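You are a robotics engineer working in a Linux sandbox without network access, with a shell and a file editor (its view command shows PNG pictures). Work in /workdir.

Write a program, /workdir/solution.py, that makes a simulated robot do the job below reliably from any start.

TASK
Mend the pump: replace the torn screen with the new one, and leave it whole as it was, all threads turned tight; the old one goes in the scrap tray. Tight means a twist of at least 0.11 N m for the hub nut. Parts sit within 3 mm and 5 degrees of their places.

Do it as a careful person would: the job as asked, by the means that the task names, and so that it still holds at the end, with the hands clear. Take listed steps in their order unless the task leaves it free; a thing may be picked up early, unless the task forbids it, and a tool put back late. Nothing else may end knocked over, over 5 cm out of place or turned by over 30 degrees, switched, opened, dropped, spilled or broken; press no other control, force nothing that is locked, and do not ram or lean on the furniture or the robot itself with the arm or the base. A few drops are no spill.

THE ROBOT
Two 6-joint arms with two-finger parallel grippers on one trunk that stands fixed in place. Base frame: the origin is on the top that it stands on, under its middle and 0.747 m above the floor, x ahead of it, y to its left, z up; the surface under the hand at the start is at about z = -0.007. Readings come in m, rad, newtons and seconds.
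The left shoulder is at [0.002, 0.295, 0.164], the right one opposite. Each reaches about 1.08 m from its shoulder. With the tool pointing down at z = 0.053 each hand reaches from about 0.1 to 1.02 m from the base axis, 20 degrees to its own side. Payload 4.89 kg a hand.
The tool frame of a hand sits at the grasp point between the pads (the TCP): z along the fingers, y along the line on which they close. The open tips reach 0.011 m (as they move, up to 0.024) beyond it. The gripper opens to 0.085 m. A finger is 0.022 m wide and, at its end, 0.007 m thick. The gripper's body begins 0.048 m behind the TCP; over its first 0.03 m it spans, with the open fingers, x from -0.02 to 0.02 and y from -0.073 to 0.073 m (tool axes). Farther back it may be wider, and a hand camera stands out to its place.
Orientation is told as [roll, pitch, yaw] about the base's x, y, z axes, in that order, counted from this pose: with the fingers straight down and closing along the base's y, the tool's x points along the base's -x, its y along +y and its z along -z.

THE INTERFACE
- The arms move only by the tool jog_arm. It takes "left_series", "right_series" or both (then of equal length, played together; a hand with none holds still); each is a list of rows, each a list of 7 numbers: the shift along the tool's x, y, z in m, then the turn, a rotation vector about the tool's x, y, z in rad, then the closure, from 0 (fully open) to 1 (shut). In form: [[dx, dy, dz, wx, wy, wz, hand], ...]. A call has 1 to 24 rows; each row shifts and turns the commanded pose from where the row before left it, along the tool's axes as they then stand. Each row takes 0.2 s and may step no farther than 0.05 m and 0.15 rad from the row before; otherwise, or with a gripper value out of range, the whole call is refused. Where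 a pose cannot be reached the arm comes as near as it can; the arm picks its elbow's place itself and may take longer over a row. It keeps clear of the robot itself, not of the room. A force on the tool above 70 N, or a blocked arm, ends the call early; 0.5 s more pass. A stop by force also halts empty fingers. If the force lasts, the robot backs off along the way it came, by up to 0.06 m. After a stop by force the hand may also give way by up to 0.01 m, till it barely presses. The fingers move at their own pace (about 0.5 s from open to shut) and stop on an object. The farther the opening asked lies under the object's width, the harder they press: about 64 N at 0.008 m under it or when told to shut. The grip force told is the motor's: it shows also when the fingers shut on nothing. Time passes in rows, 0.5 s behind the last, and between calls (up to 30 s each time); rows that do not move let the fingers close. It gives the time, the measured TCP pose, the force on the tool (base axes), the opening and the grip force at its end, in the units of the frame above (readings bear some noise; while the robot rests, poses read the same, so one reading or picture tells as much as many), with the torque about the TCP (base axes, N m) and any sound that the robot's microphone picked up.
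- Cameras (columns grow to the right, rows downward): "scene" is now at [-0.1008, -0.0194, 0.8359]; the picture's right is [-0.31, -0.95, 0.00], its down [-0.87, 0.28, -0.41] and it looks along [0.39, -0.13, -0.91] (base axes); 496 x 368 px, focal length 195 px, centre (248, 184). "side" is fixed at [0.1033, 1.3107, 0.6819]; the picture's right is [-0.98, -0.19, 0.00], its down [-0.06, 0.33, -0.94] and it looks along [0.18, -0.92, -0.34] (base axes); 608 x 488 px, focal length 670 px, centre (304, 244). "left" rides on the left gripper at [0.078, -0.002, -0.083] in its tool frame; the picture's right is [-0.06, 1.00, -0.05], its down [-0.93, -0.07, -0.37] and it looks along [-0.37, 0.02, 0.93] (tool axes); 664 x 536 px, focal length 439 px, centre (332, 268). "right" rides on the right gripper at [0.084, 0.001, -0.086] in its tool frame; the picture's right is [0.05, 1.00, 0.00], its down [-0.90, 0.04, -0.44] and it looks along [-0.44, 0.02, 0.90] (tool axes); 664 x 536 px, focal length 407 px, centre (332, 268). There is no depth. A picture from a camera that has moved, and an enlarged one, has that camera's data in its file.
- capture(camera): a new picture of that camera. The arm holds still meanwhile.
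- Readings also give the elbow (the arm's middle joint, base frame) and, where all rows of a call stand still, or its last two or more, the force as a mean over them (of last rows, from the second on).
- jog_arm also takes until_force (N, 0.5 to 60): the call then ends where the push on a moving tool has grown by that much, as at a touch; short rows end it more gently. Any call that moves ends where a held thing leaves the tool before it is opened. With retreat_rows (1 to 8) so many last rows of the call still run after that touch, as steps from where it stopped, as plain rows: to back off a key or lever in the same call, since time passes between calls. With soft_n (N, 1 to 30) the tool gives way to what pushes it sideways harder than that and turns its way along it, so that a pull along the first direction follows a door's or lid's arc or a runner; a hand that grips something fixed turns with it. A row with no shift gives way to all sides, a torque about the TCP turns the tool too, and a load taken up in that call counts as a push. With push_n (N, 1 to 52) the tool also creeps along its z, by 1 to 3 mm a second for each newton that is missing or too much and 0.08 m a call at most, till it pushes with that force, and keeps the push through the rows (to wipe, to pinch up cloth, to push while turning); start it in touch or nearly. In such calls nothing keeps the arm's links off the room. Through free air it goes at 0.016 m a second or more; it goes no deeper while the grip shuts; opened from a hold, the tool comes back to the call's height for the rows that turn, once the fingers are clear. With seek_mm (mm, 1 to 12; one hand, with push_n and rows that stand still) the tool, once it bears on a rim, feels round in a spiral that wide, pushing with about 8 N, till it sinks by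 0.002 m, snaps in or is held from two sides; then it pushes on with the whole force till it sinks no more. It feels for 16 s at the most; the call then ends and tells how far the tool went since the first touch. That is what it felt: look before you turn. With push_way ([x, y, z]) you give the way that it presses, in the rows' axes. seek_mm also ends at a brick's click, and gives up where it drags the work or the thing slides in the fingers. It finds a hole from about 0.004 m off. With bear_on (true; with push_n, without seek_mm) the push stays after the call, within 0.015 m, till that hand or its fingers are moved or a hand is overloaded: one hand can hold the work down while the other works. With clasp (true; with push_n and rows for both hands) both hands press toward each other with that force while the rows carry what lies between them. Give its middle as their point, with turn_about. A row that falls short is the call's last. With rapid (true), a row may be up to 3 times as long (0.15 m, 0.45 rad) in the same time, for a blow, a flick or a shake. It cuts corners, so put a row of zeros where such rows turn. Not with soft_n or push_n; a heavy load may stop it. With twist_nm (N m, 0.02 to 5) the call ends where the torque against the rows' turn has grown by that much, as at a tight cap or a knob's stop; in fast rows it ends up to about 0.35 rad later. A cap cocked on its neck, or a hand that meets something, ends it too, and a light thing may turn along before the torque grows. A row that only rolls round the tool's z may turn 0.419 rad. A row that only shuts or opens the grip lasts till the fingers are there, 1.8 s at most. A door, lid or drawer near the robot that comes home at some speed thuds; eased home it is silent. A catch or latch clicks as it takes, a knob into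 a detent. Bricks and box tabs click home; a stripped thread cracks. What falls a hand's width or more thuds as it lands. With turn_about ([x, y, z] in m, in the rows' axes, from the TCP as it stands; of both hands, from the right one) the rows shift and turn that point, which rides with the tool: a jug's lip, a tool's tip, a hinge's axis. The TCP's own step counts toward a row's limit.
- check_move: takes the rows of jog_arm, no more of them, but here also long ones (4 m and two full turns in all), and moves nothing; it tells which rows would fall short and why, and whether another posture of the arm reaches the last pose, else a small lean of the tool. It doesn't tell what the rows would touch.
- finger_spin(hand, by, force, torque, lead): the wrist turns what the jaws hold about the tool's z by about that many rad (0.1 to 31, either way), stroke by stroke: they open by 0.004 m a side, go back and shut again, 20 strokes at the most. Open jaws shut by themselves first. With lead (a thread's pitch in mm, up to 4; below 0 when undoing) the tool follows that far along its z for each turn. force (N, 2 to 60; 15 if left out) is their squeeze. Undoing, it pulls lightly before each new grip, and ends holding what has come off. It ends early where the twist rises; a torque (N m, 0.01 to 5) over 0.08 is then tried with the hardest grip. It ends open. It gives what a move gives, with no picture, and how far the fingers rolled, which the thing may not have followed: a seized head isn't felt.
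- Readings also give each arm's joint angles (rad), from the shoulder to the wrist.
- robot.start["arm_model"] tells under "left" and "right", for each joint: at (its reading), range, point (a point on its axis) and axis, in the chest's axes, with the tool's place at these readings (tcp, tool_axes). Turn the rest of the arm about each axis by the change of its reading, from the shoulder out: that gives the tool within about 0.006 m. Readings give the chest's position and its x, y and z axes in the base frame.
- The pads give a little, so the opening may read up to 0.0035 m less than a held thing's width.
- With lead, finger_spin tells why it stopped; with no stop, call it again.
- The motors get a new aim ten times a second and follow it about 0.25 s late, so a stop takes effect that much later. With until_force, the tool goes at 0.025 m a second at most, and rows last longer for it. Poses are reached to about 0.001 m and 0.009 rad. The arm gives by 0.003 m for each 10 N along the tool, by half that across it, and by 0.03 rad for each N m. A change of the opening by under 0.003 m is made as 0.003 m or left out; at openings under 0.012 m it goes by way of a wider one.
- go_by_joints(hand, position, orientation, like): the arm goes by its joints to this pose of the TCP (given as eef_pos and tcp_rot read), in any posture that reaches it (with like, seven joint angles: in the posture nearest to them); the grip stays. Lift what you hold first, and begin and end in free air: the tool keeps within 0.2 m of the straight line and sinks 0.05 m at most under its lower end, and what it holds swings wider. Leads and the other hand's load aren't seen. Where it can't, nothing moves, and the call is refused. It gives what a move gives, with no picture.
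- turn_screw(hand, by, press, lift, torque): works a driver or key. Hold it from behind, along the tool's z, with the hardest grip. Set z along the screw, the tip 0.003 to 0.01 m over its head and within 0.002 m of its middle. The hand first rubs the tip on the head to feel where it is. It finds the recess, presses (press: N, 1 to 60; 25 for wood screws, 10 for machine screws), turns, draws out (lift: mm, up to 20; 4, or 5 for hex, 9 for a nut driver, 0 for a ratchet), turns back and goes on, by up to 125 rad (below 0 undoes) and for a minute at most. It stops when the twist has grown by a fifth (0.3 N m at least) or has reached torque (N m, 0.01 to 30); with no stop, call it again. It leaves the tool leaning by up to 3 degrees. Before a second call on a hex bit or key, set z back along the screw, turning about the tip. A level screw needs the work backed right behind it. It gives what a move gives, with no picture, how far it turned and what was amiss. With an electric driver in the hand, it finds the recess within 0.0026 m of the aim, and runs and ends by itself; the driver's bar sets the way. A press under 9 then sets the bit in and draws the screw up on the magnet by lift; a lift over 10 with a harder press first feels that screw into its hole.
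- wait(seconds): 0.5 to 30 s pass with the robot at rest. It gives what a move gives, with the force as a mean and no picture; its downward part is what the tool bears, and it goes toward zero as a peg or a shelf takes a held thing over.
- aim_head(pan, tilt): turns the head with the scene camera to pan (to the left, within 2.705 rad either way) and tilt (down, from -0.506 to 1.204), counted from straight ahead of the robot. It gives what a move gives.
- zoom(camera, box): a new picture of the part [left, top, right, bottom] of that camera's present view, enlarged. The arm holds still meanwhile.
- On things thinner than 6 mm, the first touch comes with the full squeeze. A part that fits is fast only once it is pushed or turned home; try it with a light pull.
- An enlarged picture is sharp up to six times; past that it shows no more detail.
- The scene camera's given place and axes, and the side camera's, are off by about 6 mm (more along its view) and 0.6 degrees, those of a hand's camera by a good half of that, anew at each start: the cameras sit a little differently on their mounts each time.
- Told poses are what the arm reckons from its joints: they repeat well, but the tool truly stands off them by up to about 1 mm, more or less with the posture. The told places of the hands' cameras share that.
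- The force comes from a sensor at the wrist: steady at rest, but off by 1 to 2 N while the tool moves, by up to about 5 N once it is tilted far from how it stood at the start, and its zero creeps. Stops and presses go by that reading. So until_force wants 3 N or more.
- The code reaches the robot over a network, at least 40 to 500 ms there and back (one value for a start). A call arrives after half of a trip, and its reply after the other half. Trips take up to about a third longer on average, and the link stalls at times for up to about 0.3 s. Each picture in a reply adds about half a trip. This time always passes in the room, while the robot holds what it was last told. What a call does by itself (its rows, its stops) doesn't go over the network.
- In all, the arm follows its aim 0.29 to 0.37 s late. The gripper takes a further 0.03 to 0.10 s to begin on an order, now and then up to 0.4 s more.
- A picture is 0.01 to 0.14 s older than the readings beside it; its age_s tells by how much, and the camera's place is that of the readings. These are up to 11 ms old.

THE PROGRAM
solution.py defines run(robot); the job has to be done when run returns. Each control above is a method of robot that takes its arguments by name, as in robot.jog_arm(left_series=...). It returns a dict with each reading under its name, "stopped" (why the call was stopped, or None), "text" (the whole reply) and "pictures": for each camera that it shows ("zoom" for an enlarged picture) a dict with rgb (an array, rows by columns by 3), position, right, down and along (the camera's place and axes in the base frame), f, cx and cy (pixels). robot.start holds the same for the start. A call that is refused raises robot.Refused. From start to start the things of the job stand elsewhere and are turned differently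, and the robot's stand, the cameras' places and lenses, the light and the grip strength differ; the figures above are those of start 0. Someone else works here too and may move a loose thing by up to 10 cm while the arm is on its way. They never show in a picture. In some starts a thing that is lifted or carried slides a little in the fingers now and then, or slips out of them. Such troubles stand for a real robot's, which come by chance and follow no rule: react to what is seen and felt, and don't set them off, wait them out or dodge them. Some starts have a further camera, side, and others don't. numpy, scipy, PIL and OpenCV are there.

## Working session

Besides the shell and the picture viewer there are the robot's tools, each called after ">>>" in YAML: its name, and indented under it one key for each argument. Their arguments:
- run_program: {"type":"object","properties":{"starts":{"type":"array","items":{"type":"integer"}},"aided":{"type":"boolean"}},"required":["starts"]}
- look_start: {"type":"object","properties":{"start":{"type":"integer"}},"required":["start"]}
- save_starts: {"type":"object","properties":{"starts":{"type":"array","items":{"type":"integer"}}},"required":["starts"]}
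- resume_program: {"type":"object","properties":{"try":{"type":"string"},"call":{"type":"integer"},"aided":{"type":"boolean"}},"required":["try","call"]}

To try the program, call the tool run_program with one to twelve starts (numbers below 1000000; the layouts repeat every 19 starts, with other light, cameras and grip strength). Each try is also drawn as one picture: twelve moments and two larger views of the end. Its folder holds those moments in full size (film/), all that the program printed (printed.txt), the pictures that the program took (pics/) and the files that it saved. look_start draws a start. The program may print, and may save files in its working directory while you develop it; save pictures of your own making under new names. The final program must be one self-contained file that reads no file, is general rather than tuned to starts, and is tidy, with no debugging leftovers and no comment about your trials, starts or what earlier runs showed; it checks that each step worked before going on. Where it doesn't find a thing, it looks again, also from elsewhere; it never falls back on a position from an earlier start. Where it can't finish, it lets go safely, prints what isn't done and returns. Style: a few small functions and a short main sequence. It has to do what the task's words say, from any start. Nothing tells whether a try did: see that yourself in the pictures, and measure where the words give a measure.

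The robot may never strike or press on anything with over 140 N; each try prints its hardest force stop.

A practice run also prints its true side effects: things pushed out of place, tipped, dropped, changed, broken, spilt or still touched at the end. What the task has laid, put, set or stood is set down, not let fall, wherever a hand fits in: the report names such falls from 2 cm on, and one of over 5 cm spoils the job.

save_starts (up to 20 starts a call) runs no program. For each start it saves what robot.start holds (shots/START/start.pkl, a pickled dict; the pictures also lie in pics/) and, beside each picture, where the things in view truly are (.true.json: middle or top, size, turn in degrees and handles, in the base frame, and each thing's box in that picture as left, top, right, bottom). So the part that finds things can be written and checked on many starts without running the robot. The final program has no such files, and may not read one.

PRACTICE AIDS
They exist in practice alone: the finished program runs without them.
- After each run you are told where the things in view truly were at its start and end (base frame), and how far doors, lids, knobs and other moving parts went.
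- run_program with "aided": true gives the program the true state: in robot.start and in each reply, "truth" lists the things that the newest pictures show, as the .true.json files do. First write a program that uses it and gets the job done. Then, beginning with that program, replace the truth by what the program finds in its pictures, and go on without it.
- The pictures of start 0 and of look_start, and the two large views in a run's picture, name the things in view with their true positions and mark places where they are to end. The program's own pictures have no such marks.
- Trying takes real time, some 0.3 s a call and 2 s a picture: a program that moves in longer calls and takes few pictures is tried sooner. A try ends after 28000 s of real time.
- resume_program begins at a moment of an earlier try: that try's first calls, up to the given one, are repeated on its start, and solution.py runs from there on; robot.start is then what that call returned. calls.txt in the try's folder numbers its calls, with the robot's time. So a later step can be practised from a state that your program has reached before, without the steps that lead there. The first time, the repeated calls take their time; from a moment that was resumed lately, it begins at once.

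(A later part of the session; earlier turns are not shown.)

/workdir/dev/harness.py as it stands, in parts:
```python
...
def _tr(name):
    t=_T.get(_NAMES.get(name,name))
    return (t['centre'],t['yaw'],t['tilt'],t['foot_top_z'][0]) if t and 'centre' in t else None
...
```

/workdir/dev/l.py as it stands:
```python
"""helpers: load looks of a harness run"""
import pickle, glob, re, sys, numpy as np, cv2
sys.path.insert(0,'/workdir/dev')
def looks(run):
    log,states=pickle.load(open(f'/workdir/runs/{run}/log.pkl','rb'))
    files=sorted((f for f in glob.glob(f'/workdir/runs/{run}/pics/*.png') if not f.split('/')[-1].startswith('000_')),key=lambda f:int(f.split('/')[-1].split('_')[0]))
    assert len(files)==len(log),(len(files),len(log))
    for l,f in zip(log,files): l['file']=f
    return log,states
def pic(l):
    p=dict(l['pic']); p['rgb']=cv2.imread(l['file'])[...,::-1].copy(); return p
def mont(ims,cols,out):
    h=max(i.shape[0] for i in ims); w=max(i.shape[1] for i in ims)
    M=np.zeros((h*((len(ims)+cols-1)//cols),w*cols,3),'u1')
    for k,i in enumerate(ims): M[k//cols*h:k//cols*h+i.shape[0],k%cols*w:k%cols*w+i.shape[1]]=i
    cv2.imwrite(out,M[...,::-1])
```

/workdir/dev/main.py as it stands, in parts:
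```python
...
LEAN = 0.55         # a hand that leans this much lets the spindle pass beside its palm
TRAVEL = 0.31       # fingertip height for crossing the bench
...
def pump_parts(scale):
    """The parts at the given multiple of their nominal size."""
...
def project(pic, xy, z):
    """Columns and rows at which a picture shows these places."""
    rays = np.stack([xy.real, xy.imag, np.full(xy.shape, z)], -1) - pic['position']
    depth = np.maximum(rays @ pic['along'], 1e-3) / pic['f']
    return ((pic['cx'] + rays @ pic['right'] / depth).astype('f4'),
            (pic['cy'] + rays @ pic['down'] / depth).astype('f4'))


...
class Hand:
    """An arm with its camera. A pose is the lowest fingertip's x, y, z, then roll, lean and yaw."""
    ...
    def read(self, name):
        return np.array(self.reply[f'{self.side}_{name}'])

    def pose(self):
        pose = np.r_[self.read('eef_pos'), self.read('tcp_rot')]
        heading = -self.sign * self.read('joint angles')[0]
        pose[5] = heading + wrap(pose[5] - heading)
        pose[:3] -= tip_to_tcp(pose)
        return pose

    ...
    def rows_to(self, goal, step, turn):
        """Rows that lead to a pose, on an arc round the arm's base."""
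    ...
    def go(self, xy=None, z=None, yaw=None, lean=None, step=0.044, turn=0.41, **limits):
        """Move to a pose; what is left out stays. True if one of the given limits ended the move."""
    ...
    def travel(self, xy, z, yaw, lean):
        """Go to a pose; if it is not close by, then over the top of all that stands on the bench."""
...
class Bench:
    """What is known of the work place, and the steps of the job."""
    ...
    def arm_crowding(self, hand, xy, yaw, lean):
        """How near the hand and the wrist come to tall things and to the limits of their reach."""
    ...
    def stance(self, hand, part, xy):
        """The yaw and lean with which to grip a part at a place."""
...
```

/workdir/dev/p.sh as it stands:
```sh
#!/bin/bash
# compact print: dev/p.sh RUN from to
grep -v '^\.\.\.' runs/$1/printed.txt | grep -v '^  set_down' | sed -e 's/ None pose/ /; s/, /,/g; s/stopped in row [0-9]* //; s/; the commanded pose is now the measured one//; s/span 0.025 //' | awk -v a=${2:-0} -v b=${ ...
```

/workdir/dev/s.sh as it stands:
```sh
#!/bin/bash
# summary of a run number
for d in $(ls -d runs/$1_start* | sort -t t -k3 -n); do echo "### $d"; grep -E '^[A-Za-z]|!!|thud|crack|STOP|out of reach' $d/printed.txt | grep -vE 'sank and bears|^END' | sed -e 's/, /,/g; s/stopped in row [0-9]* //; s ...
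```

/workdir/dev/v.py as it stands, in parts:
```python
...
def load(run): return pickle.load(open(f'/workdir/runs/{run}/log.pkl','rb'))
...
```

>>> resume_program:
  try: "022_start24"
  call: 311
  aided: true

```text
start 24: the program ran to its end; ended at 851 s after 250 calls; force stops 0; side effects: none; picture: runs/025_start24/film.png
truly, at the start (base frame, m): pump housing middle [0.289, 0.062, 0.076], turned -82.0 degrees; new screen middle [0.262, 0.293, 0.007], turned 145.0 degrees; filter guard middle [0.288, 0.062, 0.084], turned -82.0 degrees; spray arm middle [0.288, 0.062, 0.116], turned -82.0 degrees; hub nut middle [0.288, 0.062, 0.134], turned 9.0 degrees; spindle cap middle [0.288, 0.062, 0.154], turned -82.0 degrees; torn screen middle [0.288, 0.062, 0.066], turned -82.0 degrees; scrap tray top [0.181, -0.212, 0.002], turned -90.0 degrees; soda can middle [0.562, 0.424, 0.059], turned 76.0 degrees; leaflet middle [0.526, 0.04, 0.125], turned -80.0 degrees; honey jar middle [0.322, 0.483, 0.046], turned 118.0 degrees
truly, at the end (base frame, m): pump housing middle [0.289, 0.062, 0.076], turned -82.0 degrees; new screen middle [0.288, 0.062, 0.066], turned 123.0 degrees; filter guard middle [0.288, 0.062, 0.084], turned -82.0 degrees; spray arm middle [0.288, 0.062, 0.116], turned -82.0 degrees; hub nut middle [0.288, 0.062, 0.134], turned -175.0 degrees; spindle cap middle [0.288, 0.062, 0.154], turned -81.0 degrees; torn screen middle [0.186, -0.213, 0.011], turned 11.0 degrees; scrap tray top [0.181, -0.212, 0.002], turned -90.0 degrees; leaflet middle [0.526, 0.04, 0.125], turned -80.0 degrees; scrap tray middle [0.181, -0.212, 0.011], turned -90.0 degrees
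```

```bash
cd /workdir && dev/p.sh 025_start24 311 600 180 | grep -vE 'match|turn |feel|let_go' | head -50
```

```text
== call 311 t 500.5 refit ('ring',)
   !! MOVED 320 bearing ring [0.12,0.12,0.005] -> [0.166,0.072,0.005] -106.0 0
ring: the jaws did not shut on the ring
  grasp 349 ring left  [0.1709,0.0669,0.0023,-0.002,-0.005,-0.192] F [-0.6,0.4,0.8] Tz 0.02 w 0.0302 46.8 ([0.171,0.067,0.005],-106.0,0,-0.002)
  lift 350 ring left  [0.1707,0.067,0.3112,0.0,-0.004,-0.192] F [-0.4,-0.1,-0.8] Tz 0.0 w 0.0302 46.9 ([0.171,0.067,0.314],-106.0,0,0.307)
  thread_on 354 ring left  [0.2875,0.063,0.0972,0.002,-0.003,-1.007] F [-0.6,0.8,0.6] Tz 0.01 w 0.0302 46.9 ([0.288,0.062,0.1],-153.0,0,0.093)
== call 356 t 558.2 refit ('spray arm',)
  grasp 373 spray arm right  [0.3711,-0.1599,0.0014,0.004,0.0,2.093] F [-0.7,-0.3,-0.7] Tz 0.0 w 0.0436 46.5 ([0.37,-0.159,0.008],-60.0,0,-0.002)
  lift 374 spray arm right  [0.3709,-0.1608,0.3096,0.004,0.0,2.093] F [-0.1,-0.4,-2.6] Tz -0.01 w 0.0436 46.0 ([0.37,-0.16,0.316],-60.0,0,0.306)
  thread_on 379 spray arm right  [0.289,0.0617,0.1096,-0.003,0.0,1.721] F [0.7,-0.9,0.0] Tz 0.01 w 0.0436 46.5 ([0.288,0.062,0.116],-82.0,0,0.106)
== call 384 t 597.7 screw_on ('nut',)
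  grasp 396 nut right  [0.371,-0.2904,0.0024,0.002,-0.007,0.423] F [-0.2,-0.7,0.0] Tz 0.02 w 0.0299 46.6 ([0.37,-0.29,0.005],137.0,0,-0.002)
  lift 397 nut right  [0.3689,-0.2909,0.3109,0.003,-0.007,0.423] F [-0.3,-0.7,-1.5] Tz -0.02 w 0.0299 46.9 ([0.368,-0.291,0.314],137.0,0,0.306)
  thread_on 402 nut right  [0.2894,0.0622,0.1366,0.002,0.0,0.792] F [-0.7,-1.3,0.0] Tz 0.02 w 0.0299 46.8 ([0.288,0.062,0.14],158.0,0,0.132)
  touch 411  right 0.1472 pose [0.2891,0.0606,0.1775,0.002,0.0,0.792] F [-0.8,-0.9,-0.8] Tz -0.02 w 0.0184 0.1 
  grasp 418 nut right  [0.2892,0.0616,0.1362,0.002,0.0,0.825] F [-1.2,-1.0,-0.4] Tz -0.01 w 0.0299 46.7 ([0.288,0.062,0.14],158.0,0,0.132)
     stroke 420 z 0.1356 F [-1.9,-2.0,4.3] Tz 0.02 w 0.0299 ([0.288,0.062,0.139],26.0,0,0.132)
     stroke 426 z 0.1347 F [-1.4,-1.7,4.0] Tz 0.02 w 0.0299 ([0.288,0.062,0.138],117.0,0,0.131)
     stroke 432 z 0.1335 F [-1.6,-0.1,2.4] Tz 0.02 w 0.0299 ([0.288,0.062,0.137],-153.0,0,0.13)
     stroke 438 z 0.1328 F [-0.9,-2.3,4.4] Tz 0.02 w 0.0299 ([0.288,0.062,0.136],-63.0,0,0.129)
     stroke 445 z 0.1316 F [-0.6,-1.6,5.2] Tz 0.01 w 0.0299 ([0.288,0.062,0.136],27.0,0,0.128)
     stroke 452 z 0.1307 F [-0.5,-0.4,1.6] Tz 0.02 w 0.0299 ([0.288,0.062,0.135],117.0,0,0.127)
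     stroke 509 z 0.1294 F [-1.3,-2.4,6.9] Tz 0.41 w 0.0299 ([0.288,0.062,0.134],-175.0,0,0.127)
  touch 521  right 0.1415346070481697 pose [0.2891,0.0609,0.1715,-0.003,-0.003,0.815] F [-0.9,-1.5,-1.5] Tz -0.02 w 0.018 0.0 
== call 521 t 787.9 press_on ('cap',)
  grasp 537 cap left  [0.4991,0.6101,0.0008,-0.002,0.0,0.405] F [0.5,0.1,0.5] Tz 0.01 w 0.0209 46.1 ([0.499,0.61,0.008],0.0,0,-0.002)
  lift 538 cap left  [0.4985,0.6094,0.3101,-0.002,0.0,0.405] F [-0.1,-0.7,-0.5] Tz 0.0 w 0.0209 47.0 ([0.499,0.609,0.317],0.0,0,0.307)
  thread_on 544 cap left  [0.2886,0.0619,0.1479,-0.003,-0.006,-1.002] F [-1.2,-0.1,1.0] Tz 0.02 w 0.0209 46.8 ([0.288,0.062,0.155],-81.0,0,0.145)
  touch 551  left 0.16537704761531746 pose [0.2879,0.0623,0.1953,0.003,0.002,-1.002] F [-0.6,0.2,-0.5] Tz 0.0 w 0.0 36.6 
   | 556 heard: snap
  touch 561  left 0.16426560715166963 pose [0.2878,0.0631,0.194,0.0,0.003,-1.002] F [-1.2,1.1,-0.2] Tz -0.02 w 0.0 36.2 
FINAL housing moved 0.0 mm 0 deg; cap(1,0.1,1,0) nut(1,0.7,-93,0) spray arm(1,0.3,0,0) ring(1,-0.3,-71,0) guard(1,0.0,0,0) new screen(1,0.6,-155,0)
END t 850.7
                                                                                                                                                                                    
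```

```bash
cd /workdir && grep -h 'stroke' runs/022_*/printed.txt | awk '{for(i=1;i<=NF;i++) if($i=="Tz" && $(i+1)>0.12) printf "%s ", $(i+1)}'; echo; cat > /tmp/x.py <<'E'
_tw=Hand.twist
def _t(s,end,pace,slack):
    r=_tw(s,end,pace,slack)
    if r:
        print('TIGHT',s.read('torque')[2],_tr('nut'),_tr('housing'))
        s.go(z=s.pose()[2]-0.008)
        for k in range(14):
            s.go(yaw=s.aim[5]-0.006); print('   more',k,s.read('torque')[2],s.read('contact_force'),_tr('nut')[1],_tr('housing')[1])
    return r
Hand.twist=_t
E
python3 dev/mk.py 022_start25 394 1 /tmp/x.py
```

```text
0.23 0.31 0.43 0.28 0.25 0.3 0.55 0.49 0.49 0.45 
```

>>> resume_program:
  try: "022_start25"
  call: 394
  aided: true

```text
start 25: the program ran to its end; ended at 986 s after 143 calls; force stops 0; side effects: none; picture: runs/026_start25/film.png
truly, at the start (base frame, m): pump housing middle [0.154, 0.099, 0.07], turned -89.0 degrees; new screen middle [0.321, 0.325, 0.003], turned -47.0 degrees; filter guard middle [0.153, 0.099, 0.078], turned -89.0 degrees; spray arm middle [0.153, 0.099, 0.11], turned -89.0 degrees; torn screen middle [0.153, 0.099, 0.061], turned -89.0 degrees; scrap tray top [0.252, -0.121, -0.001], turned -82.0 degrees; leaflet middle [0.56, 0.138, 0.121], turned -77.0 degrees
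truly, at the end (base frame, m): pump housing middle [0.153, 0.108, 0.07], turned -75.0 degrees; new screen middle [0.152, 0.108, 0.061], turned -162.0 degrees; filter guard middle [0.152, 0.108, 0.078], turned -75.0 degrees; spray arm middle [0.152, 0.108, 0.11], turned -89.0 degrees; hub nut middle [0.152, 0.108, 0.127], turned 80.0 degrees; spindle cap middle [0.36, 0.21, 0.004], turned -52.0 degrees; torn screen middle [0.254, -0.122, 0.007], turned 26.0 degrees; scrap tray top [0.252, -0.121, -0.001], turned -82.0 degrees; scrap tray middle [0.252, -0.121, 0.007], turned -82.0 degrees; leaflet middle [0.56, 0.138, 0.121], turned -77.0 degrees
```

```bash
cd /workdir && grep -E 'TIGHT|more|heard|tw ' runs/026_start25/printed.txt | cut -c1-150
```

```text
      tw 482 True yaw 2.757 Tz -0.05 nut 90.0 housing -75.0
TIGHT 0.26 ([0.152, 0.108, 0.127], 79.0, 0, 0.12) ([0.153, 0.108, 0.07], -75.0, 0, -0.005)
   more 0 0.48 [-1.6 -4.8 14.3] 79.0 -75.0
   more 1 0.48 [-1.6 -4.9 14.4] 79.0 -75.0
   more 2 0.75 [-1.5 -5.  14.6] 79.0 -75.0
   more 3 0.75 [-1.4 -5.  14.8] 79.0 -75.0
   more 4 0.82 [-1.3 -5.  14.6] 79.0 -75.0
   more 5 1.05 [-1.1 -5.2 14.4] 79.0 -75.0
   more 6 1.11 [-1.  -5.1 14.7] 79.0 -75.0
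   more 7 1.35 [-0.6 -4.9 14.6] 79.0 -75.0
   more 8 1.32 [-0.4 -4.6 14.6] 79.0 -75.0
   more 9 1.48 [ 0. -5. 15.] 79.0 -75.0
   more 10 1.55 [-0.1 -5.  14.5] 79.0 -75.0
   more 11 1.51 [-0.1 -5.1 14.7] 79.0 -75.0
   more 12 1.66 [-0.4 -5.2 14.8] 78.0 -75.0
   more 13 1.6 [-0.1 -5.2 14.6] 78.0 -75.0
```

```bash
cd /workdir && python3 dev/mk.py && python3 -c "import solution" && echo ok
```

```text
ok
```

>>> run_program:
  starts: [32,33,34,35,36,37,38,39,40,41,42,43]
  aided: true

```text
start 32: the program ran to its end; ended at 1045 s after 539 calls; force stops 0; side effects: none; picture: runs/027_start32/film.png
truly, at the start (base frame, m): pump housing middle [0.283, -0.129, 0.071], turned -44.0 degrees; new screen middle [0.245, -0.36, 0.002], turned -174.0 degrees; filter guard middle [0.282, -0.129, 0.08], turned -44.0 degrees; spray arm middle [0.282, -0.129, 0.112], turned -44.0 degrees; hub nut middle [0.282, -0.129, 0.13], turned -44.0 degrees; spindle cap middle [0.282, -0.129, 0.151], turned -44.0 degrees; torn screen middle [0.282, -0.129, 0.061], turned -44.0 degrees; scrap tray top [0.257, 0.177, -0.003], turned -88.0 degrees; leaflet middle [0.51, -0.1, 0.126], turned -92.0 degrees; ketchup bottle middle [0.671, 0.242, 0.088], turned -175.0 degrees
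truly, at the end (base frame, m): pump housing middle [0.273, -0.13, 0.071], turned -44.0 degrees; new screen middle [0.272, -0.132, 0.061], turned -105.0 degrees; filter guard middle [0.272, -0.131, 0.08], turned -42.0 degrees; spray arm middle [0.272, -0.131, 0.112], turned -43.0 degrees; hub nut middle [0.272, -0.131, 0.13], turned -80.0 degrees; spindle cap middle [0.272, -0.131, 0.151], turned -44.0 degrees; torn screen middle [0.26, 0.178, 0.006], turned -173.0 degrees; scrap tray top [0.257, 0.177, -0.003], turned -88.0 degrees

start 33: the program ran to its end; ended at 912 s after 571 calls; force stops 0; side effects: none; picture: runs/027_start33/film.png
truly, at the start (base frame, m): pump housing middle [0.279, 0.149, 0.079], turned -92.0 degrees; new screen middle [0.293, 0.398, 0.009], turned -100.0 degrees; filter guard middle [0.278, 0.149, 0.088], turned -92.0 degrees; spray arm middle [0.278, 0.149, 0.121], turned -92.0 degrees; hub nut middle [0.278, 0.149, 0.141], turned 165.0 degrees; spindle cap middle [0.278, 0.149, 0.159], turned -92.0 degrees; torn screen middle [0.278, 0.149, 0.069], turned -92.0 degrees; scrap tray top [0.228, -0.136, 0.004], turned -89.0 degrees; water bottle middle [0.474, -0.074, 0.1], turned 178.0 degrees; leaflet middle [0.525, 0.275, 0.127], turned -75.0 degrees
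truly, at the end (base frame, m): pump housing middle [0.279, 0.151, 0.079], turned -92.0 degrees; new screen middle [0.277, 0.151, 0.069], turned 138.0 degrees; filter guard middle [0.278, 0.152, 0.088], turned -92.0 degrees; spray arm middle [0.278, 0.152, 0.121], turned -93.0 degrees; hub nut middle [0.278, 0.151, 0.139], turned -31.0 degrees; spindle cap middle [0.278, 0.151, 0.159], turned -91.0 degrees; torn screen middle [0.229, -0.134, 0.013], turned 7.0 degrees; scrap tray top [0.228, -0.136, 0.004], turned -89.0 degrees

start 34: the program ran to its end; ended at 886 s after 539 calls; force stops 0; side effects: none; picture: runs/027_start34/film.png
truly, at the start (base frame, m): pump housing middle [0.315, -0.096, 0.086], turned -63.0 degrees; new screen middle [0.301, -0.335, 0.009], turned 57.0 degrees; filter guard middle [0.314, -0.096, 0.095], turned -63.0 degrees; spray arm middle [0.314, -0.096, 0.131], turned -63.0 degrees; hub nut middle [0.314, -0.096, 0.15], turned -63.0 degrees; spindle cap middle [0.314, -0.096, 0.173], turned -63.0 degrees; torn screen middle [0.314, -0.096, 0.074], turned -63.0 degrees; scrap tray top [0.238, 0.157, 0.003], turned -94.0 degrees; leaflet middle [0.574, -0.122, 0.126], turned -102.0 degrees; instant noodle cup middle [0.473, 0.35, 0.049], turned 75.0 degrees; scrap tray middle [0.238, 0.157, 0.012], turned -94.0 degrees
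truly, at the end (base frame, m): pump housing middle [0.313, -0.098, 0.086], turned -63.0 degrees; new screen middle [0.312, -0.099, 0.074], turned 153.0 degrees; filter guard middle [0.312, -0.098, 0.095], turned -63.0 degrees; spray arm middle [0.312, -0.099, 0.131], turned -64.0 degrees; hub nut middle [0.312, -0.098, 0.15], turned -152.0 degrees; spindle cap middle [0.312, -0.098, 0.173], turned -64.0 degrees; torn screen middle [0.243, 0.156, 0.013], turned -134.0 degrees; scrap tray top [0.238, 0.157, 0.003], turned -94.0 degrees

start 35: the program ran to its end; ended at 997 s after 560 calls; force stops 0; side effects: none; picture: runs/027_start35/film.png
truly, at the start (base frame, m): pump housing middle [0.244, 0.114, 0.073], turned -161.0 degrees; new screen middle [0.287, 0.382, 0.0], turned -96.0 degrees; filter guard middle [0.243, 0.114, 0.081], turned -161.0 degrees; spray arm middle [0.243, 0.114, 0.115], turned -161.0 degrees; hub nut middle [0.243, 0.114, 0.136], turned 113.0 degrees; spindle cap middle [0.243, 0.114, 0.155], turned -161.0 degrees; torn screen middle [0.243, 0.114, 0.062], turned -161.0 degrees; scrap tray top [0.288, -0.162, -0.005], turned -83.0 degrees; leaflet middle [0.576, 0.173, 0.126], turned -103.0 degrees
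truly, at the end (base frame, m): pump housing middle [0.243, 0.114, 0.073], turned -161.0 degrees; new screen middle [0.243, 0.115, 0.062], turned -176.0 degrees; filter guard middle [0.243, 0.115, 0.081], turned -161.0 degrees; spray arm middle [0.244, 0.115, 0.115], turned -160.0 degrees; hub nut middle [0.243, 0.115, 0.134], turned -142.0 degrees; spindle cap middle [0.243, 0.115, 0.155], turned -162.0 degrees; torn screen middle [0.29, -0.162, 0.004], turned -88.0 degrees; scrap tray top [0.288, -0.162, -0.005], turned -83.0 degrees

start 36: the program ran to its end; ended at 962 s after 555 calls; force stops 0; side effects: none; picture: runs/027_start36/film.png
truly, at the start (base frame, m): pump housing middle [0.369, 0.107, 0.08], turned -117.0 degrees; new screen middle [0.23, -0.105, 0.004], turned -169.0 degrees; filter guard middle [0.368, 0.107, 0.089], turned -117.0 degrees; spray arm middle [0.368, 0.107, 0.124], turned -117.0 degrees; hub nut middle [0.368, 0.107, 0.146], turned 174.0 degrees; spindle cap middle [0.368, 0.107, 0.166], turned -117.0 degrees; torn screen middle [0.368, 0.107, 0.069], turned -117.0 degrees; scrap tray top [0.259, 0.408, -0.001], turned -85.0 degrees; soda can middle [0.575, 0.464, 0.056], turned -2.0 degrees; leaflet middle [0.589, 0.099, 0.123], turned -92.0 degrees
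truly, at the end (base frame, m): pump housing middle [0.369, 0.107, 0.08], turned -117.0 degrees; new screen middle [0.368, 0.108, 0.069], turned 137.0 degrees; filter guard middle [0.368, 0.108, 0.089], turned -117.0 degrees; spray arm middle [0.368, 0.108, 0.124], turned -116.0 degrees; hub nut middle [0.368, 0.107, 0.144], turned -129.0 degrees; spindle cap middle [0.368, 0.107, 0.166], turned -117.0 degrees; torn screen middle [0.26, 0.408, 0.008], turned -77.0 degrees; scrap tray top [0.259, 0.408, -0.001], turned -85.0 degrees

start 37: the program ran to its end; ended at 954 s after 518 calls; force stops 0; side effects: none; picture: runs/027_start37/film.png
truly, at the start (base frame, m): pump housing middle [0.254, 0.06, 0.074], turned -75.0 degrees; new screen middle [0.187, 0.269, 0.006], turned -51.0 degrees; filter guard middle [0.253, 0.06, 0.082], turned -75.0 degrees; spray arm middle [0.253, 0.06, 0.114], turned -75.0 degrees; hub nut middle [0.253, 0.06, 0.132], turned -75.0 degrees; spindle cap middle [0.253, 0.06, 0.152], turned -75.0 degrees; torn screen middle [0.253, 0.06, 0.065], turned -75.0 degrees; leaflet middle [0.563, 0.188, 0.122], turned -96.0 degrees
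truly, at the end (base frame, m): pump housing middle [0.254, 0.062, 0.074], turned -76.0 degrees; new screen middle [0.252, 0.062, 0.065], turned -97.0 degrees; filter guard middle [0.253, 0.061, 0.082], turned -76.0 degrees; spray arm middle [0.253, 0.061, 0.114], turned -77.0 degrees; hub nut middle [0.253, 0.062, 0.132], turned -38.0 degrees; spindle cap middle [0.253, 0.062, 0.152], turned -76.0 degrees; torn screen middle [0.265, -0.177, 0.01], turned 10.0 degrees

start 38: the program ran to its end; ended at 922 s after 567 calls; force stops 0; side effects: none; picture: runs/027_start38/film.png
truly, at the start (base frame, m): pump housing middle [0.295, -0.122, 0.07], turned -169.0 degrees; new screen middle [0.256, -0.363, 0.001], turned 129.0 degrees; filter guard middle [0.295, -0.121, 0.078], turned -169.0 degrees; spray arm middle [0.295, -0.121, 0.11], turned -169.0 degrees; hub nut middle [0.295, -0.121, 0.128], turned -169.0 degrees; spindle cap middle [0.295, -0.121, 0.148], turned -169.0 degrees; torn screen middle [0.295, -0.121, 0.06], turned -169.0 degrees; scrap tray top [0.231, 0.128, -0.003], turned -84.0 degrees; leaflet middle [0.563, -0.075, 0.128], turned -73.0 degrees; cereal box middle [0.381, -0.657, 0.133], turned -99.0 degrees
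truly, at the end (base frame, m): pump housing middle [0.295, -0.123, 0.07], turned -169.0 degrees; new screen middle [0.295, -0.122, 0.06], turned -173.0 degrees; filter guard middle [0.295, -0.122, 0.078], turned -169.0 degrees; spray arm middle [0.295, -0.122, 0.11], turned -168.0 degrees; hub nut middle [0.295, -0.122, 0.128], turned -87.0 degrees; spindle cap middle [0.295, -0.122, 0.148], turned -169.0 degrees; torn screen middle [0.235, 0.128, 0.005], turned 160.0 degrees; scrap tray top [0.231, 0.128, -0.003], turned -84.0 degrees

start 39: the program ran to its end; ended at 929 s after 531 calls; force stops 0; side effects: none; picture: runs/027_start39/film.png
truly, at the start (base frame, m): pump housing middle [0.275, 0.004, 0.085], turned 128.0 degrees; new screen middle [0.203, -0.276, 0.008], turned -150.0 degrees; filter guard middle [0.275, 0.005, 0.093], turned 128.0 degrees; bearing ring middle [0.275, 0.005, 0.111], turned 128.0 degrees; spray arm middle [0.275, 0.005, 0.129], turned 128.0 degrees; hub nut middle [0.275, 0.005, 0.151], turned -162.0 degrees; spindle cap middle [0.275, 0.005, 0.171], turned 128.0 degrees; torn screen middle [0.275, 0.005, 0.073], turned 128.0 degrees; scrap tray top [0.124, 0.187, 0.002], turned 94.0 degrees; honey jar middle [0.379, -0.256, 0.046], turned -110.0 degrees
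truly, at the end (base frame, m): pump housing middle [0.273, 0.006, 0.085], turned 128.0 degrees; new screen middle [0.274, 0.007, 0.073], turned 94.0 degrees; filter guard middle [0.274, 0.006, 0.093], turned 129.0 degrees; bearing ring middle [0.274, 0.007, 0.111], turned 130.0 degrees; spray arm middle [0.274, 0.007, 0.129], turned 128.0 degrees; hub nut middle [0.274, 0.007, 0.149], turned 114.0 degrees; spindle cap middle [0.274, 0.007, 0.171], turned 129.0 degrees; torn screen middle [0.125, 0.186, 0.012], turned -162.0 degrees; scrap tray top [0.124, 0.187, 0.002], turned 94.0 degrees

start 40: the program ran to its end; ended at 940 s after 537 calls; force stops 0; side effects: none; picture: runs/027_start40/film.png
truly, at the start (base frame, m): pump housing middle [0.314, 0.101, 0.077], turned -83.0 degrees; filter guard middle [0.313, 0.101, 0.086], turned -83.0 degrees; spray arm middle [0.313, 0.101, 0.119], turned -83.0 degrees; torn screen middle [0.313, 0.101, 0.067], turned -83.0 degrees; scrap tray top [0.307, 0.382, 0.002], turned -97.0 degrees; leaflet middle [0.594, 0.241, 0.124], turned -95.0 degrees
truly, at the end (base frame, m): pump housing middle [0.313, 0.101, 0.077], turned -83.0 degrees; new screen middle [0.313, 0.101, 0.067], turned 56.0 degrees; filter guard middle [0.313, 0.101, 0.086], turned -83.0 degrees; spray arm middle [0.313, 0.101, 0.119], turned -82.0 degrees; hub nut middle [0.313, 0.101, 0.137], turned -73.0 degrees; spindle cap middle [0.313, 0.101, 0.157], turned -83.0 degrees; torn screen middle [0.307, 0.378, 0.011], turned 12.0 degrees; scrap tray top [0.307, 0.382, 0.002], turned -97.0 degrees

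start 41: the program ran to its end; ended at 409 s after 237 calls; force stops 0; side effects: none; picture: runs/027_start41/film.png
truly, at the start (base frame, m): pump housing middle [0.181, 0.167, 0.075], turned -76.0 degrees; new screen middle [0.343, 0.41, 0.008], turned 55.0 degrees; filter guard middle [0.18, 0.167, 0.083], turned -76.0 degrees; spray arm middle [0.18, 0.167, 0.115], turned -76.0 degrees; hub nut middle [0.18, 0.167, 0.132], turned -76.0 degrees; spindle cap middle [0.18, 0.167, 0.152], turned -76.0 degrees; torn screen middle [0.18, 0.167, 0.066], turned -76.0 degrees; scrap tray top [0.329, -0.032, 0.004], turned -94.0 degrees
truly, at the end (base frame, m): pump housing middle [0.182, 0.166, 0.075], turned -76.0 degrees; new screen middle [0.343, 0.41, 0.008], turned 55.0 degrees; filter guard middle [0.181, 0.166, 0.083], turned -76.0 degrees; bearing ring middle [0.521, -0.069, 0.006], turned -120.0 degrees; spray arm middle [0.512, -0.228, 0.009], turned -141.0 degrees; hub nut middle [0.361, -0.239, 0.007], turned 53.0 degrees; spindle cap middle [0.431, 0.281, 0.01], turned -32.0 degrees; torn screen middle [0.181, 0.166, 0.066], turned -76.0 degrees; scrap tray top [0.329, -0.032, 0.004], turned -94.0 degrees

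start 42: the program ran to its end; ended at 551 s after 324 calls; force stops 0; side effects: none; picture: runs/027_start42/film.png
truly, at the start (base frame, m): pump housing middle [0.192, 0.061, 0.077], turned -74.0 degrees; new screen middle [0.078, 0.261, 0.0], turned -19.0 degrees; filter guard middle [0.191, 0.061, 0.086], turned -74.0 degrees; spray arm middle [0.191, 0.061, 0.122], turned -74.0 degrees; hub nut middle [0.191, 0.061, 0.143], turned -130.0 degrees; spindle cap middle [0.191, 0.061, 0.164], turned -74.0 degrees; torn screen middle [0.191, 0.061, 0.066], turned -74.0 degrees; scrap tray top [0.273, -0.133, -0.005], turned -92.0 degrees; soda can middle [0.537, -0.257, 0.052], turned 90.0 degrees; leaflet middle [0.525, 0.204, 0.117], turned -72.0 degrees
truly, at the end (base frame, m): pump housing middle [0.192, 0.061, 0.077], turned -74.0 degrees; new screen middle [0.078, 0.261, 0.0], turned -19.0 degrees; filter guard middle [0.151, 0.661, 0.002], turned -13.0 degrees; spray arm middle [0.491, 0.6, 0.001], turned 43.0 degrees; hub nut middle [0.28, 0.66, -0.001], turned -21.0 degrees; spindle cap middle [0.36, 0.58, 0.002], turned 24.0 degrees; torn screen middle [0.274, -0.135, 0.004], turned -47.0 degrees; scrap tray top [0.273, -0.133, -0.005], turned -92.0 degrees

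start 43: the program ran to its end; ended at 677 s after 391 calls; force stops 0; side effects: wash nut is still touched; picture: runs/027_start43/film.png
truly, at the start (base frame, m): pump housing middle [0.289, 0.062, 0.076], turned -82.0 degrees; new screen middle [0.262, 0.293, 0.007], turned 145.0 degrees; filter guard middle [0.288, 0.062, 0.084], turned -82.0 degrees; spray arm middle [0.288, 0.062, 0.116], turned -82.0 degrees; hub nut middle [0.288, 0.062, 0.134], turned 9.0 degrees; spindle cap middle [0.288, 0.062, 0.154], turned -82.0 degrees; torn screen middle [0.288, 0.062, 0.066], turned -82.0 degrees; scrap tray top [0.181, -0.212, 0.002], turned -90.0 degrees; soda can middle [0.562, 0.424, 0.059], turned 76.0 degrees; leaflet middle [0.526, 0.04, 0.125], turned -80.0 degrees; instant noodle cup middle [0.39, -0.455, 0.048], turned 178.0 degrees; honey jar middle [0.322, 0.483, 0.046], turned 118.0 degrees
truly, at the end (base frame, m): pump housing middle [0.288, 0.059, 0.076], turned -82.0 degrees; new screen middle [0.287, 0.059, 0.066], turned 49.0 degrees; filter guard middle [0.287, 0.059, 0.084], turned -82.0 degrees; bearing ring middle [0.354, -0.12, 0.012], turned -130.0 degrees; spray arm middle [0.37, -0.309, 0.008], turned -141.0 degrees; hub nut middle [0.44, -0.271, 0.507], turned 113.0 degrees; spindle cap middle [0.5, 0.61, 0.008], turned 1.0 degrees; torn screen middle [0.184, -0.215, 0.011], turned 6.0 degrees; scrap tray top [0.181, -0.212, 0.002], turned -90.0 degrees
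```

```bash
cd /workdir && dev/s.sh 027 170 | grep -v 'is mended'
```

```text
### runs/027_start32
FINAL housing moved 10.0 mm 0 deg; cap(1,0.2,0,0) nut(1,0.0,-36,0) spray arm(1,-0.1,1,0) ring(8,-0.5,1,0) guard(1,0.0,2,0) new screen(2,0.9,-61,0)
### runs/027_start33
   !! MOVED 356 spray arm [0.461,-0.29,0.01] -> [0.495,-0.339,0.01] -162.0 0
spray arm: something is in the way of gripping the spray arm
FINAL housing moved 2.0 mm 0 deg; cap(1,0.2,1,0) nut(1,0.2,61,0) spray arm(1,0.2,-1,0) ring(1,-0.2,0,0) guard(1,0.5,0,0) new screen(2,0.5,-130,0)
### runs/027_start34
   !! SLID 275 new screen [-0.3,0.7,-91.7,0.0] tcp z 0.1254
   | STOP 275 (right hand): the held thing left the tool
new screen: (right hand): the held thing left the tool
   !! SLID 319 guard [0.2,0.6,-3.5,1.0] tcp z 0.3354
FINAL housing moved 2.8 mm 0 deg; cap(1,-0.9,-1,0) nut(1,-0.2,-89,0) spray arm(1,-0.3,-1,0) ring(0,-0.4,1,0) guard(1,0.2,0,0) new screen(1,0.8,-144,0)
### runs/027_start35
   !! MOVED 332 bearing ring [0.432,0.43,-0.002] -> [0.448,0.499,-0.002] -106.0 0
ring: the jaws did not shut on the ring
FINAL housing moved 1.0 mm 0 deg; cap(1,-0.4,-1,0) nut(1,-0.8,19,0) spray arm(1,-1.0,1,0) ring(1,-0.8,-48,0) guard(1,-0.4,0,0) new screen(1,0.2,-15,0)
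### runs/027_start36
FINAL housing moved 0.0 mm 0 deg; cap(1,-1.0,0,0) nut(1,-0.6,-12,0) spray arm(1,-0.9,1,0) ring(2,-1.2,3,0) guard(1,-0.8,0,0) new screen(1,-0.4,-106,0)
### runs/027_start37
   !! SLID 190 spray arm [1.2,-1.1,-158.5,0.0] tcp z 0.29
   | STOP 190 (left hand): the held thing left the tool
spray arm: (left hand): the held thing left the tool
FINAL housing moved 2.0 mm -1 deg; cap(1,-0.1,0,0) nut(1,0.3,38,0) spray arm(1,-0.3,-1,0) ring(1,-0.1,-6,0) guard(1,-0.0,0,0) new screen(2,0.4,-21,0)
### runs/027_start38
FINAL housing moved 1.0 mm 0 deg; cap(1,0.0,0,0) nut(1,-0.5,82,0) spray arm(1,0.0,1,0) ring(1,-0.7,0,0) guard(1,-0.5,0,0) new screen(1,-0.0,-4,0)
### runs/027_start39
FINAL housing moved 2.8 mm 0 deg; cap(1,0.1,1,0) nut(1,0.6,-14,0) spray arm(1,0.4,0,0) ring(1,0.2,2,0) guard(1,0.7,1,0) new screen(1,1.2,-34,0)
### runs/027_start40
FINAL housing moved 1.0 mm 0 deg; cap(0,-0.7,0,0) nut(0,-0.6,10,0) spray arm(0,-0.5,1,0) ring(0,-0.8,7,0) guard(0,0.0,0,0) new screen(0,0.1,139,0)
### runs/027_start41
   | 229 right hand out of reach, (row 5: the arm would meet the other arm; short by 0.003 m and 0.017 rad)
guard: the right hand cannot reach its goal
   | 230 right hand out of reach, (row 1: the arm would meet the other arm; short by 0.033 m and 0.122 rad)
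guard: the right hand cannot reach its goal
   | 232 right hand out of reach, (row 1: the arm would meet the other arm; short by 0.033 m and 0.122 rad)
guard: the right hand cannot reach its goal
   | 234 right hand out of reach, (row 1: the arm would meet the other arm; short by 0.033 m and 0.122 rad)
guard: the right hand cannot reach its goal
   | 235 right hand out of reach, (row 1: the arm would meet the other arm; short by 0.033 m and 0.122 rad)
guard: the right hand cannot reach its goal
   | 236 right hand out of reach, (row 1: the arm would meet the other arm; short by 0.033 m and 0.122 rad)
guard: the right hand cannot reach its goal
Stopped because every try with the guard failed. Not done: take off the guard,scrap the torn screen,refit the new screen,refit the guard,refit the ring,refit the spray ar
FINAL housing moved 1.4 mm 0 deg; cap(274,-142.2,44,0) nut(443,-125.0,129,0) spray arm(514,-105.9,-65,0) ring(412,-92.9,-44,0) guard(1,-0.0,0,0) new screen(292,-56.9,131,
### runs/027_start42
   | 283 left hand out of reach, (row 4: the arm would meet the robot's body; short by 0.022 m and 0.0 rad)
new screen: the left hand cannot reach its goal
   | 291 left hand out of reach, (row 4: the arm would meet the robot's body; short by 0.022 m and 0.0 rad)
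new screen: the left hand cannot reach its goal
   | 299 left hand out of reach, (row 4: the arm would meet the robot's body; short by 0.022 m and 0.0 rad)
new screen: the left hand cannot reach its goal
   | 307 left hand out of reach, (row 4: the arm would meet the robot's body; short by 0.022 m and 0.0 rad)
new screen: the left hand cannot reach its goal
   | 315 left hand out of reach, (row 4: the arm would meet the robot's body; short by 0.021 m and 0.0 rad)
new screen: the left hand cannot reach its goal
   | 322 left hand out of reach, (row 4: the arm would meet the robot's body; short by 0.024 m and 0.0 rad)
new screen: the left hand cannot reach its goal
Stopped because every try with the new screen failed. Not done: refit the new screen,refit the guard,refit the ring,refit the spray arm,screw on the nut,press on the cap.
FINAL housing moved 0.0 mm 0 deg; cap(546,-161.9,98,0) nut(605,-142.4,53,0) spray arm(616,-120.6,117,0) ring(627,-105.8,110,0) guard(601,-84.3,61,0) new screen(230,-64.8,
### runs/027_start43
   !! SLID 94 cap [0.3,0.0,3.4,0.0] tcp z 0.069
   !! SLID 164 nut [-1.5,-0.1,4.7,0.0] tcp z 0.3343
   !! SLID 245 torn screen [0.9,-0.8,-4.7,1.0] tcp z 0.08
   !! SLID 326 ring [6.7,2.0,-81.1,90.0] tcp z 0.1134
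   | STOP 326 (right hand): the held thing left the tool
ring: (right hand): the held thing left the tool
   !! SLID 347 ring [1.6,1.3,-309.1,0.0] tcp z 0.3349
   !! SLID 348 ring [-173.1,-222.4,-0.4,0.0] tcp z 0.3353
   !! SLID 349 ring [-0.7,0.4,134.2,0.0] tcp z 0.2011
   !! SLID 352 ring [-1.8,2.0,43.3,0.0] tcp z 0.1578
ring: the ring does not go down the spindle
   !! SLID 365 ring [2.5,1.7,-176.2,0.0] tcp z 0.334
   !! SLID 366 ring [145.3,137.1,2.3,0.0] tcp z 0.3317
   !! SLID 367 ring [-2.6,-0.8,263.8,0.0] tcp z 0.0679
   !! SLID 369 ring [1.6,-0.6,16.4,0.0] tcp z 0.0515
ring: the ring found no level place to lie
   !! SLID 370 ring [1.2,-0.2,-232.7,0.0] tcp z 0.2842
   !! SLID 371 ring [-0.3,0.1,-49.1,0.0] tcp z 0.3333
   !! SLID 372 ring [-0.2,-0.2,264.6,0.0] tcp z 0.0687
   !! SLID 374 ring [0.3,1.2,17.5,0.0] tcp z 0.0512
ring: the ring found no level place to lie
   !! SLID 375 ring [-0.4,-0.1,-232.3,0.0] tcp z 0.2835
   !! SLID 376 ring [-0.1,0.3,-49.3,0.0] tcp z 0.3328
   !! SLID 377 ring [0.7,-0.3,263.9,0.0] tcp z 0.0689
   !! SLID 379 ring [-0.4,-1.4,17.9,0.0] tcp z 0.051
ring: the ring found no level place to lie
   !! SLID 380 ring [0.8,0.0,-235.6,0.0] tcp z 0.2866
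   !! SLID 381 ring [-0.0,-0.2,-49.4,0.0] tcp z 0.336
   !! SLID 382 ring [-0.3,0.1,264.7,0.0] tcp z 0.0713
   !! SLID 384 ring [0.8,0.4,20.0,0.0] tcp z 0.0513
ring: the ring found no level place to lie
   !! SLID 385 ring [0.7,-0.6,-232.5,0.0] tcp z 0.2838
   !! SLID 386 ring [-0.6,-0.2,-48.5,0.0] tcp z 0.3323
   !! SLID 387 ring [0.1,0.5,263.5,0.0] tcp z 0.0688
   !! SLID 389 ring [0.5,0.0,17.6,0.0] tcp z 0.0512
Stopped because the ring found no level place to lie. Not done: refit the ring,refit the spray arm,screw on the nut,press on the cap.
   !! SLID 390 ring [1.4,-0.1,-283.2,0.0] tcp z 0.3344
   !! SLID 391 ring [-99.2,150.9,-189.8,0.0] tcp z 0.5242
FINAL housing moved 3.2 mm 0 deg; cap(590,-145.9,83,0) nut(363,371.7,-165,5) spray arm(377,-108.7,-59,0) ring(191,-101.3,-48,90) guard(1,0.0,0,0) new screen(1,0.6,131,0)
```

```bash
cd /workdir && dev/p.sh 027_start43 318 347 170 | grep -v SLID | head -24; python3 - <<'E'
import sys
sys.path.insert(0,'dev')
from l import *
import main as M
log,_=looks('027_start43')
ims=[]
def crop(l,name,w=0.03):
    p=pic(l); c=l['truth'][name]['centre']; u,v=M.project(p,np.array([complex(*c[:2])]),c[2]); d=np.linalg.norm(np.array(c)-p['position']); r=w/d*p['f']
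    if not(0<u[0]<664 and 0<v[0]<536): return
    im=cv2.resize(cv2.getRectSubPix(p['rgb'],(int(2*r),int(2*r)),(float(u[0]),float(v[0]))),(220,220),interpolation=cv2.INTER_CUBIC); cv2.putText(im,str(l['n']),(3,14),0,0.5,(255,255,0)); ims.append(im)
for l in log:
    if 190<=l['n']<=202 or 318<=l['n']<=352: crop(l,'bearing ring')
for l in log:
    if 326<=l['n']<=345: crop(l,'hub nut')
mont(ims[:12],6,'m.png')
E
```

```text
     match 321 ring score 0.79 (0.3512,-0.1301) err mm (0.2-1.1j) dz 0.3
    feel 324  right False pose [0.3507,-0.1295,0.0013,0.004,0.004,1.145] F [0.6,0.0,0.4] Tz -0.02 w 0.0452 0.0 
  grasp 325 ring right  [0.3508,-0.1295,0.0015,0.004,0.004,1.145] F [0.4,-0.1,1.1] Tz -0.02 w 0.0281 59.1 ([0.351,-0.129,0.005],-92.0,0,-0.002)
   | STOP 326 (right hand): the held thing left the tool
ring: (right hand): the held thing left the tool
  let_go 328 ring right  [0.3509,-0.1294,0.0896,0.0,0.0,1.145] F [-0.1,0.0,-0.2] Tz -0.02 w 0.0452 0.1 ([0.352,-0.122,0.012],-130.0,90,-0.008)
     match 332 ring span 0.17 score 0.62 (0.3708,-0.2105) err mm (18.8-88.5j) dz 6.3
     match 332 ring span 0.01 score 0.00 (0.2924,0.0698) err mm (-59.6+191.8j) dz 101.6
  find_fallen 332 ring right  [0.3515,-0.1298,0.3506,0.0,0.0,1.143] F [0.1,-0.1,-0.2] Tz -0.02 w 0.0852 0.0 ([0.352,-0.122,0.012],-130.0,90,-0.008)
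     match 336 guard score 0.70 (0.2871,0.0612) err mm (-0.9+0.2j) dz 1.0
     turn guard 30.8 err 0.3
     match 342 ring score 0.36 (0.3694,-0.2108) err mm (17.4-88.8j) dz 6.3
    feel 345  right False pose [0.3696,-0.2104,0.0019,0.005,-0.004,0.597] F [0.3,-0.1,0.4] Tz 0.02 w 0.0452 0.0 
  grasp 346 ring right  [0.3695,-0.2104,0.002,0.005,-0.004,0.597] F [-0.1,0.0,0.4] Tz 0.0 w 0.0299 58.5 ([0.352,-0.122,0.012],-130.0,90,-0.008)
  lift 347 ring right  [0.3689,-0.2124,0.3111,0.005,-0.002,0.597] F [0.2,-0.3,-0.4] Tz -0.04 w 0.0299 58.8 ([0.352,-0.122,0.012],-130.0,90,-0.008)
```

View /workdir/m.png

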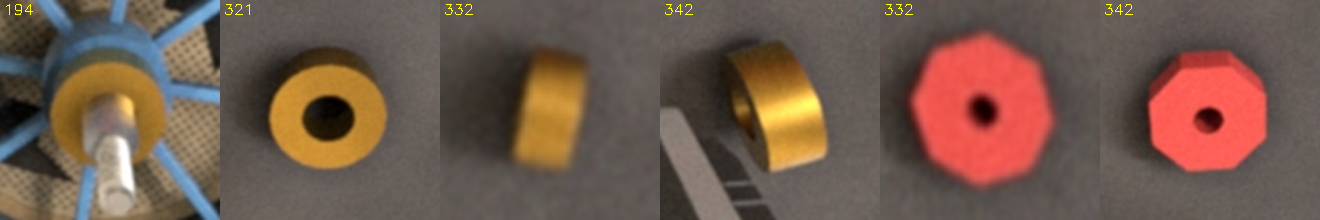

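```bash
cd /workdir && dev/p.sh 027_start41 60 231 150 | grep -E 'spare_place|==|reach' ; echo; dev/p.sh 022_start22 60 260 150 | grep -E 'spare_place'; echo; dev/p.sh 027_start42 275 284 170;  dev/p.sh 022_start23 255 290 170 | grep -E 'grasp'; python3 - <<'E'
import sys
sys.path.insert(0,'dev')
from l import *
import main as M
def bench(run,call):
    log,states=pickle.load(open(f'runs/{run}/log.pkl','rb'))
    d,P,H,S=pickle.loads(states[max(c for c in states if c<=call)])
    class R: start=pickle.load(open('shots/1/start.pkl','rb'))
    b=M.Bench(R); b.__dict__.update(d); by={h.side:h for h in b.hands}
    for h in H: by[h['side']].__dict__.update(h)
    b.hands=[by[h['side']] for h in H]; b.parts=M.pump_parts(b.scale)
    for n,p in P.items(): b.parts[n].__dict__.update(p,hand=by.get(p['hand']))
    b.stack=[b.parts[n] for n in S]; return b
import inspect; 
b=bench('027_start42',280); p=b.parts['new screen']; print(b.stance(p.hand,p,p.xy),p.hand.base)
ys=np.angle(p.xy-p.hand.base)+np.linspace(-1.8,1.8,21)
for y,c in zip(ys,b.arm_crowding(p.hand,p.xy,ys,0.55)): print('%.2f %.3g %.3f'%(y,c,abs(p.xy+0.141*np.exp(1j*y)-p.hand.base)),end='; ')
E
```

```text
== call 69 t 118.5 pull_off ('cap',)
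  spare_place 92 cap left cost 0.58 (0.4300,0.2800) -0.36
== call 98 t 164.6 unscrew ('nut',)
  spare_place 98 nut left cost 0.78 (0.4600,0.1200) 0.76
  spare_place 98 nut right cost 0.18 (0.3600,-0.2400) 0.54
  spare_place 184 nut right cost 0.17 (0.3600,-0.2400) 0.54
== call 190 t 326.4 take_off ('spray arm',)
  spare_place 190 spray arm left cost 1.02 (0.4700,0.1000) -0.66
  spare_place 190 spray arm right cost 0.24 (0.5100,-0.2300) 0.75
  spare_place 202 spray arm right cost 0.24 (0.5100,-0.2300) 0.75
== call 208 t 360.2 take_off ('ring',)
  spare_place 208 ring left cost 0.86 (0.4700,0.1100) 0.75
  spare_place 208 ring right cost 0.31 (0.5200,-0.0700) 0.65
  spare_place 221 ring right cost 0.31 (0.5200,-0.0700) 0.65
== call 227 t 394.7 take_off ('guard',)
  spare_place 227 guard left cost 0.90 (0.4000,0.1600) -1.35
  spare_place 227 guard right cost 0.33 (0.2300,-0.2300) 0.84
   | 229 right hand out of reach,approached as far as the arm can: row 5 (row 5: the arm would meet the other arm; short by 0.003 m and 0.017 rad)
guard: the right hand cannot reach its goal
  spare_place 229 guard left cost 0.90 (0.4000,0.1600) -1.35
  spare_place 229 guard right cost 0.33 (0.2300,-0.2300) 0.84
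   | 230 right hand out of reach,approached as far as the arm can: row 1 (row 1: the arm would meet the other arm; short by 0.033 m and 0.122 rad)
guard: the right hand cannot reach its goal
  spare_place 230 guard left cost 0.90 (0.4000,0.1600) -1.35
  spare_place 230 guard right cost 0.33 (0.2300,-0.2300) 0.84

  spare_place 95 cap left cost 0.70 (0.4200,0.2800) -0.37
  spare_place 100 nut left cost 0.99 (0.4700,0.1000) -0.66
  spare_place 100 nut right cost 0.15 (0.3700,-0.2600) 0.48
  spare_place 187 nut right cost 0.15 (0.3700,-0.2600) 0.48
  spare_place 193 spray arm left cost 0.20 (0.3600,0.5800) 0.49
  spare_place 193 spray arm right cost 0.26 (0.5200,-0.2300) 0.74
  spare_place 207 spray arm left cost 0.20 (0.3600,0.5800) 0.49
  spare_place 213 ring left cost 0.31 (0.4400,0.5100) 0.23
  spare_place 213 ring right cost 0.18 (0.5000,-0.2200) 0.43
  spare_place 226 ring left cost 0.31 (0.4400,0.5100) 0.23
  spare_place 232 guard left cost 0.54 (0.1900,0.6300) -0.03
  spare_place 232 guard right cost 0.28 (0.2400,-0.2400) 0.79
  spare_place 245 guard left cost 0.54 (0.1900,0.6300) -0.03

     match 280 housing score 0.88 (0.1890,0.0631) err mm (-3+2.1j) dz -0.1
   | 283 left hand out of reach,approached as far as the arm can: row 4 (row 4: the arm would meet the robot's body; short by 0.022 m and 0.0 rad)
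new screen: the left hand cannot reach its goal
  grasp 272 new screen left  [0.0779,0.2624,-0.0012,0.0,0.552,-1.461] F [-2.3,-0.8,0.0] Tz -0.1 w 0.0333 55.5 ([0.078,0.261,0.0],-17.0,0,-0.009)
(np.float64(-0.7998000462354016), np.float64(0.55)) (0.06+0.42j)
-3.32 6.78e+05 0.183; -3.14 5.69e+04 0.202; -2.96 6.04e+03 0.221; -2.78 1.05e+03 0.237; -2.60 408 0.252; -2.42 384 0.264; -2.24 316 0.274; -2.06 342 0.283; -1.88 290 0.289; -1.70 247 0.292; -1.52 262 0.293; -1.34 285 0.292; -1.16 140 0.289; -0.98 108 0.283; -0.80 101 0.274; -0.62 171 0.264; -0.44 464 0.252; -0.26 1.8e+03 0.237; -0.08 9.73e+03 0.221; 0.10 7.49e+04 0.202; 0.28 7.93e+05 0.183; 
```

```bash
cd /workdir && cat > /tmp/x.py <<'E'
def _test(b):
    L,R=b.hands
    def ok(h,xy,z,yaw,lean):
        rows=h.rows_to(np.array([xy.real,xy.imag,z,0,lean,yaw]),0.044,0.41)
        if len(rows)>24: return '?'
        r=h.robot.check_move(**{h.side+'_series':[[*map(float,q),h.closure] for q in rows]})
        t=r['text']
        return 'A' if 'other arm' in t else 'B' if "robot's body" in t else 'x' if 'short by' in t else '.'
    yaws=np.arange(-2.1,-0.2,0.15); print(np.round(yaws,2))
    R.travel(0.25-0.02j,TRAVEL,-1.13,LEAN)
    for xy,z,yaw,lean,pumps in ((0.44+0.17j,0.5,0,0.1,[0.181+0.167j]),(0.44+0.17j,0.62,0,0.1,[0.181+0.167j]),(0.42+0.185j,0.68,0,0.1,[0.181+0.167j]),(0.6+0.05j,0.7,-0.3,-1.0,[0.181+0.167j]),
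        (0.44+0.27j,0.5,0,0.1,[0.154+0.099j,0.225+0.152j,0.279+0.149j,0.337+0.184j,0.389+0.15j]),(0.44+0.27j,0.62,0,0.1,[0.154+0.099j,0.225+0.152j,0.279+0.149j,0.337+0.184j,0.389+0.15j])):
        try: L.go(xy,z,yaw,lean)
        except Trouble as t: print(t)
        print('REST',xy,z,yaw,lean,L.read('joint angles'),L.read('elbow'))
        for p in pumps: print('  P',p,''.join(ok(R,p,TRAVEL,y,LEAN) for y in yaws))
E
python3 dev/mk.py 027_start41 227 1 /tmp/x.py
```

```text
(no output)
```

>>> resume_program:
  try: "027_start41"
  call: 227
  aided: true

```text
start 41: the program ran to its end; ended at 427 s after 190 calls; force stops 0; side effects: none; picture: runs/028_start41/film.png
truly, at the start (base frame, m): pump housing middle [0.181, 0.167, 0.075], turned -76.0 degrees; new screen middle [0.343, 0.41, 0.008], turned 55.0 degrees; filter guard middle [0.18, 0.167, 0.083], turned -76.0 degrees; spray arm middle [0.18, 0.167, 0.115], turned -76.0 degrees; hub nut middle [0.18, 0.167, 0.132], turned -76.0 degrees; spindle cap middle [0.18, 0.167, 0.152], turned -76.0 degrees; torn screen middle [0.18, 0.167, 0.066], turned -76.0 degrees; scrap tray top [0.329, -0.032, 0.004], turned -94.0 degrees
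truly, at the end (base frame, m): pump housing middle [0.182, 0.166, 0.075], turned -76.0 degrees; new screen middle [0.343, 0.41, 0.008], turned 55.0 degrees; filter guard middle [0.181, 0.166, 0.083], turned -76.0 degrees; bearing ring middle [0.521, -0.069, 0.006], turned -120.0 degrees; spray arm middle [0.512, -0.228, 0.009], turned -141.0 degrees; hub nut middle [0.361, -0.239, 0.007], turned 53.0 degrees; spindle cap middle [0.431, 0.281, 0.01], turned -32.0 degrees; torn screen middle [0.181, 0.166, 0.066], turned -76.0 degrees; scrap tray top [0.329, -0.032, 0.004], turned -94.0 degrees; scrap tray middle [0.329, -0.032, 0.012], turned -94.0 degrees
```

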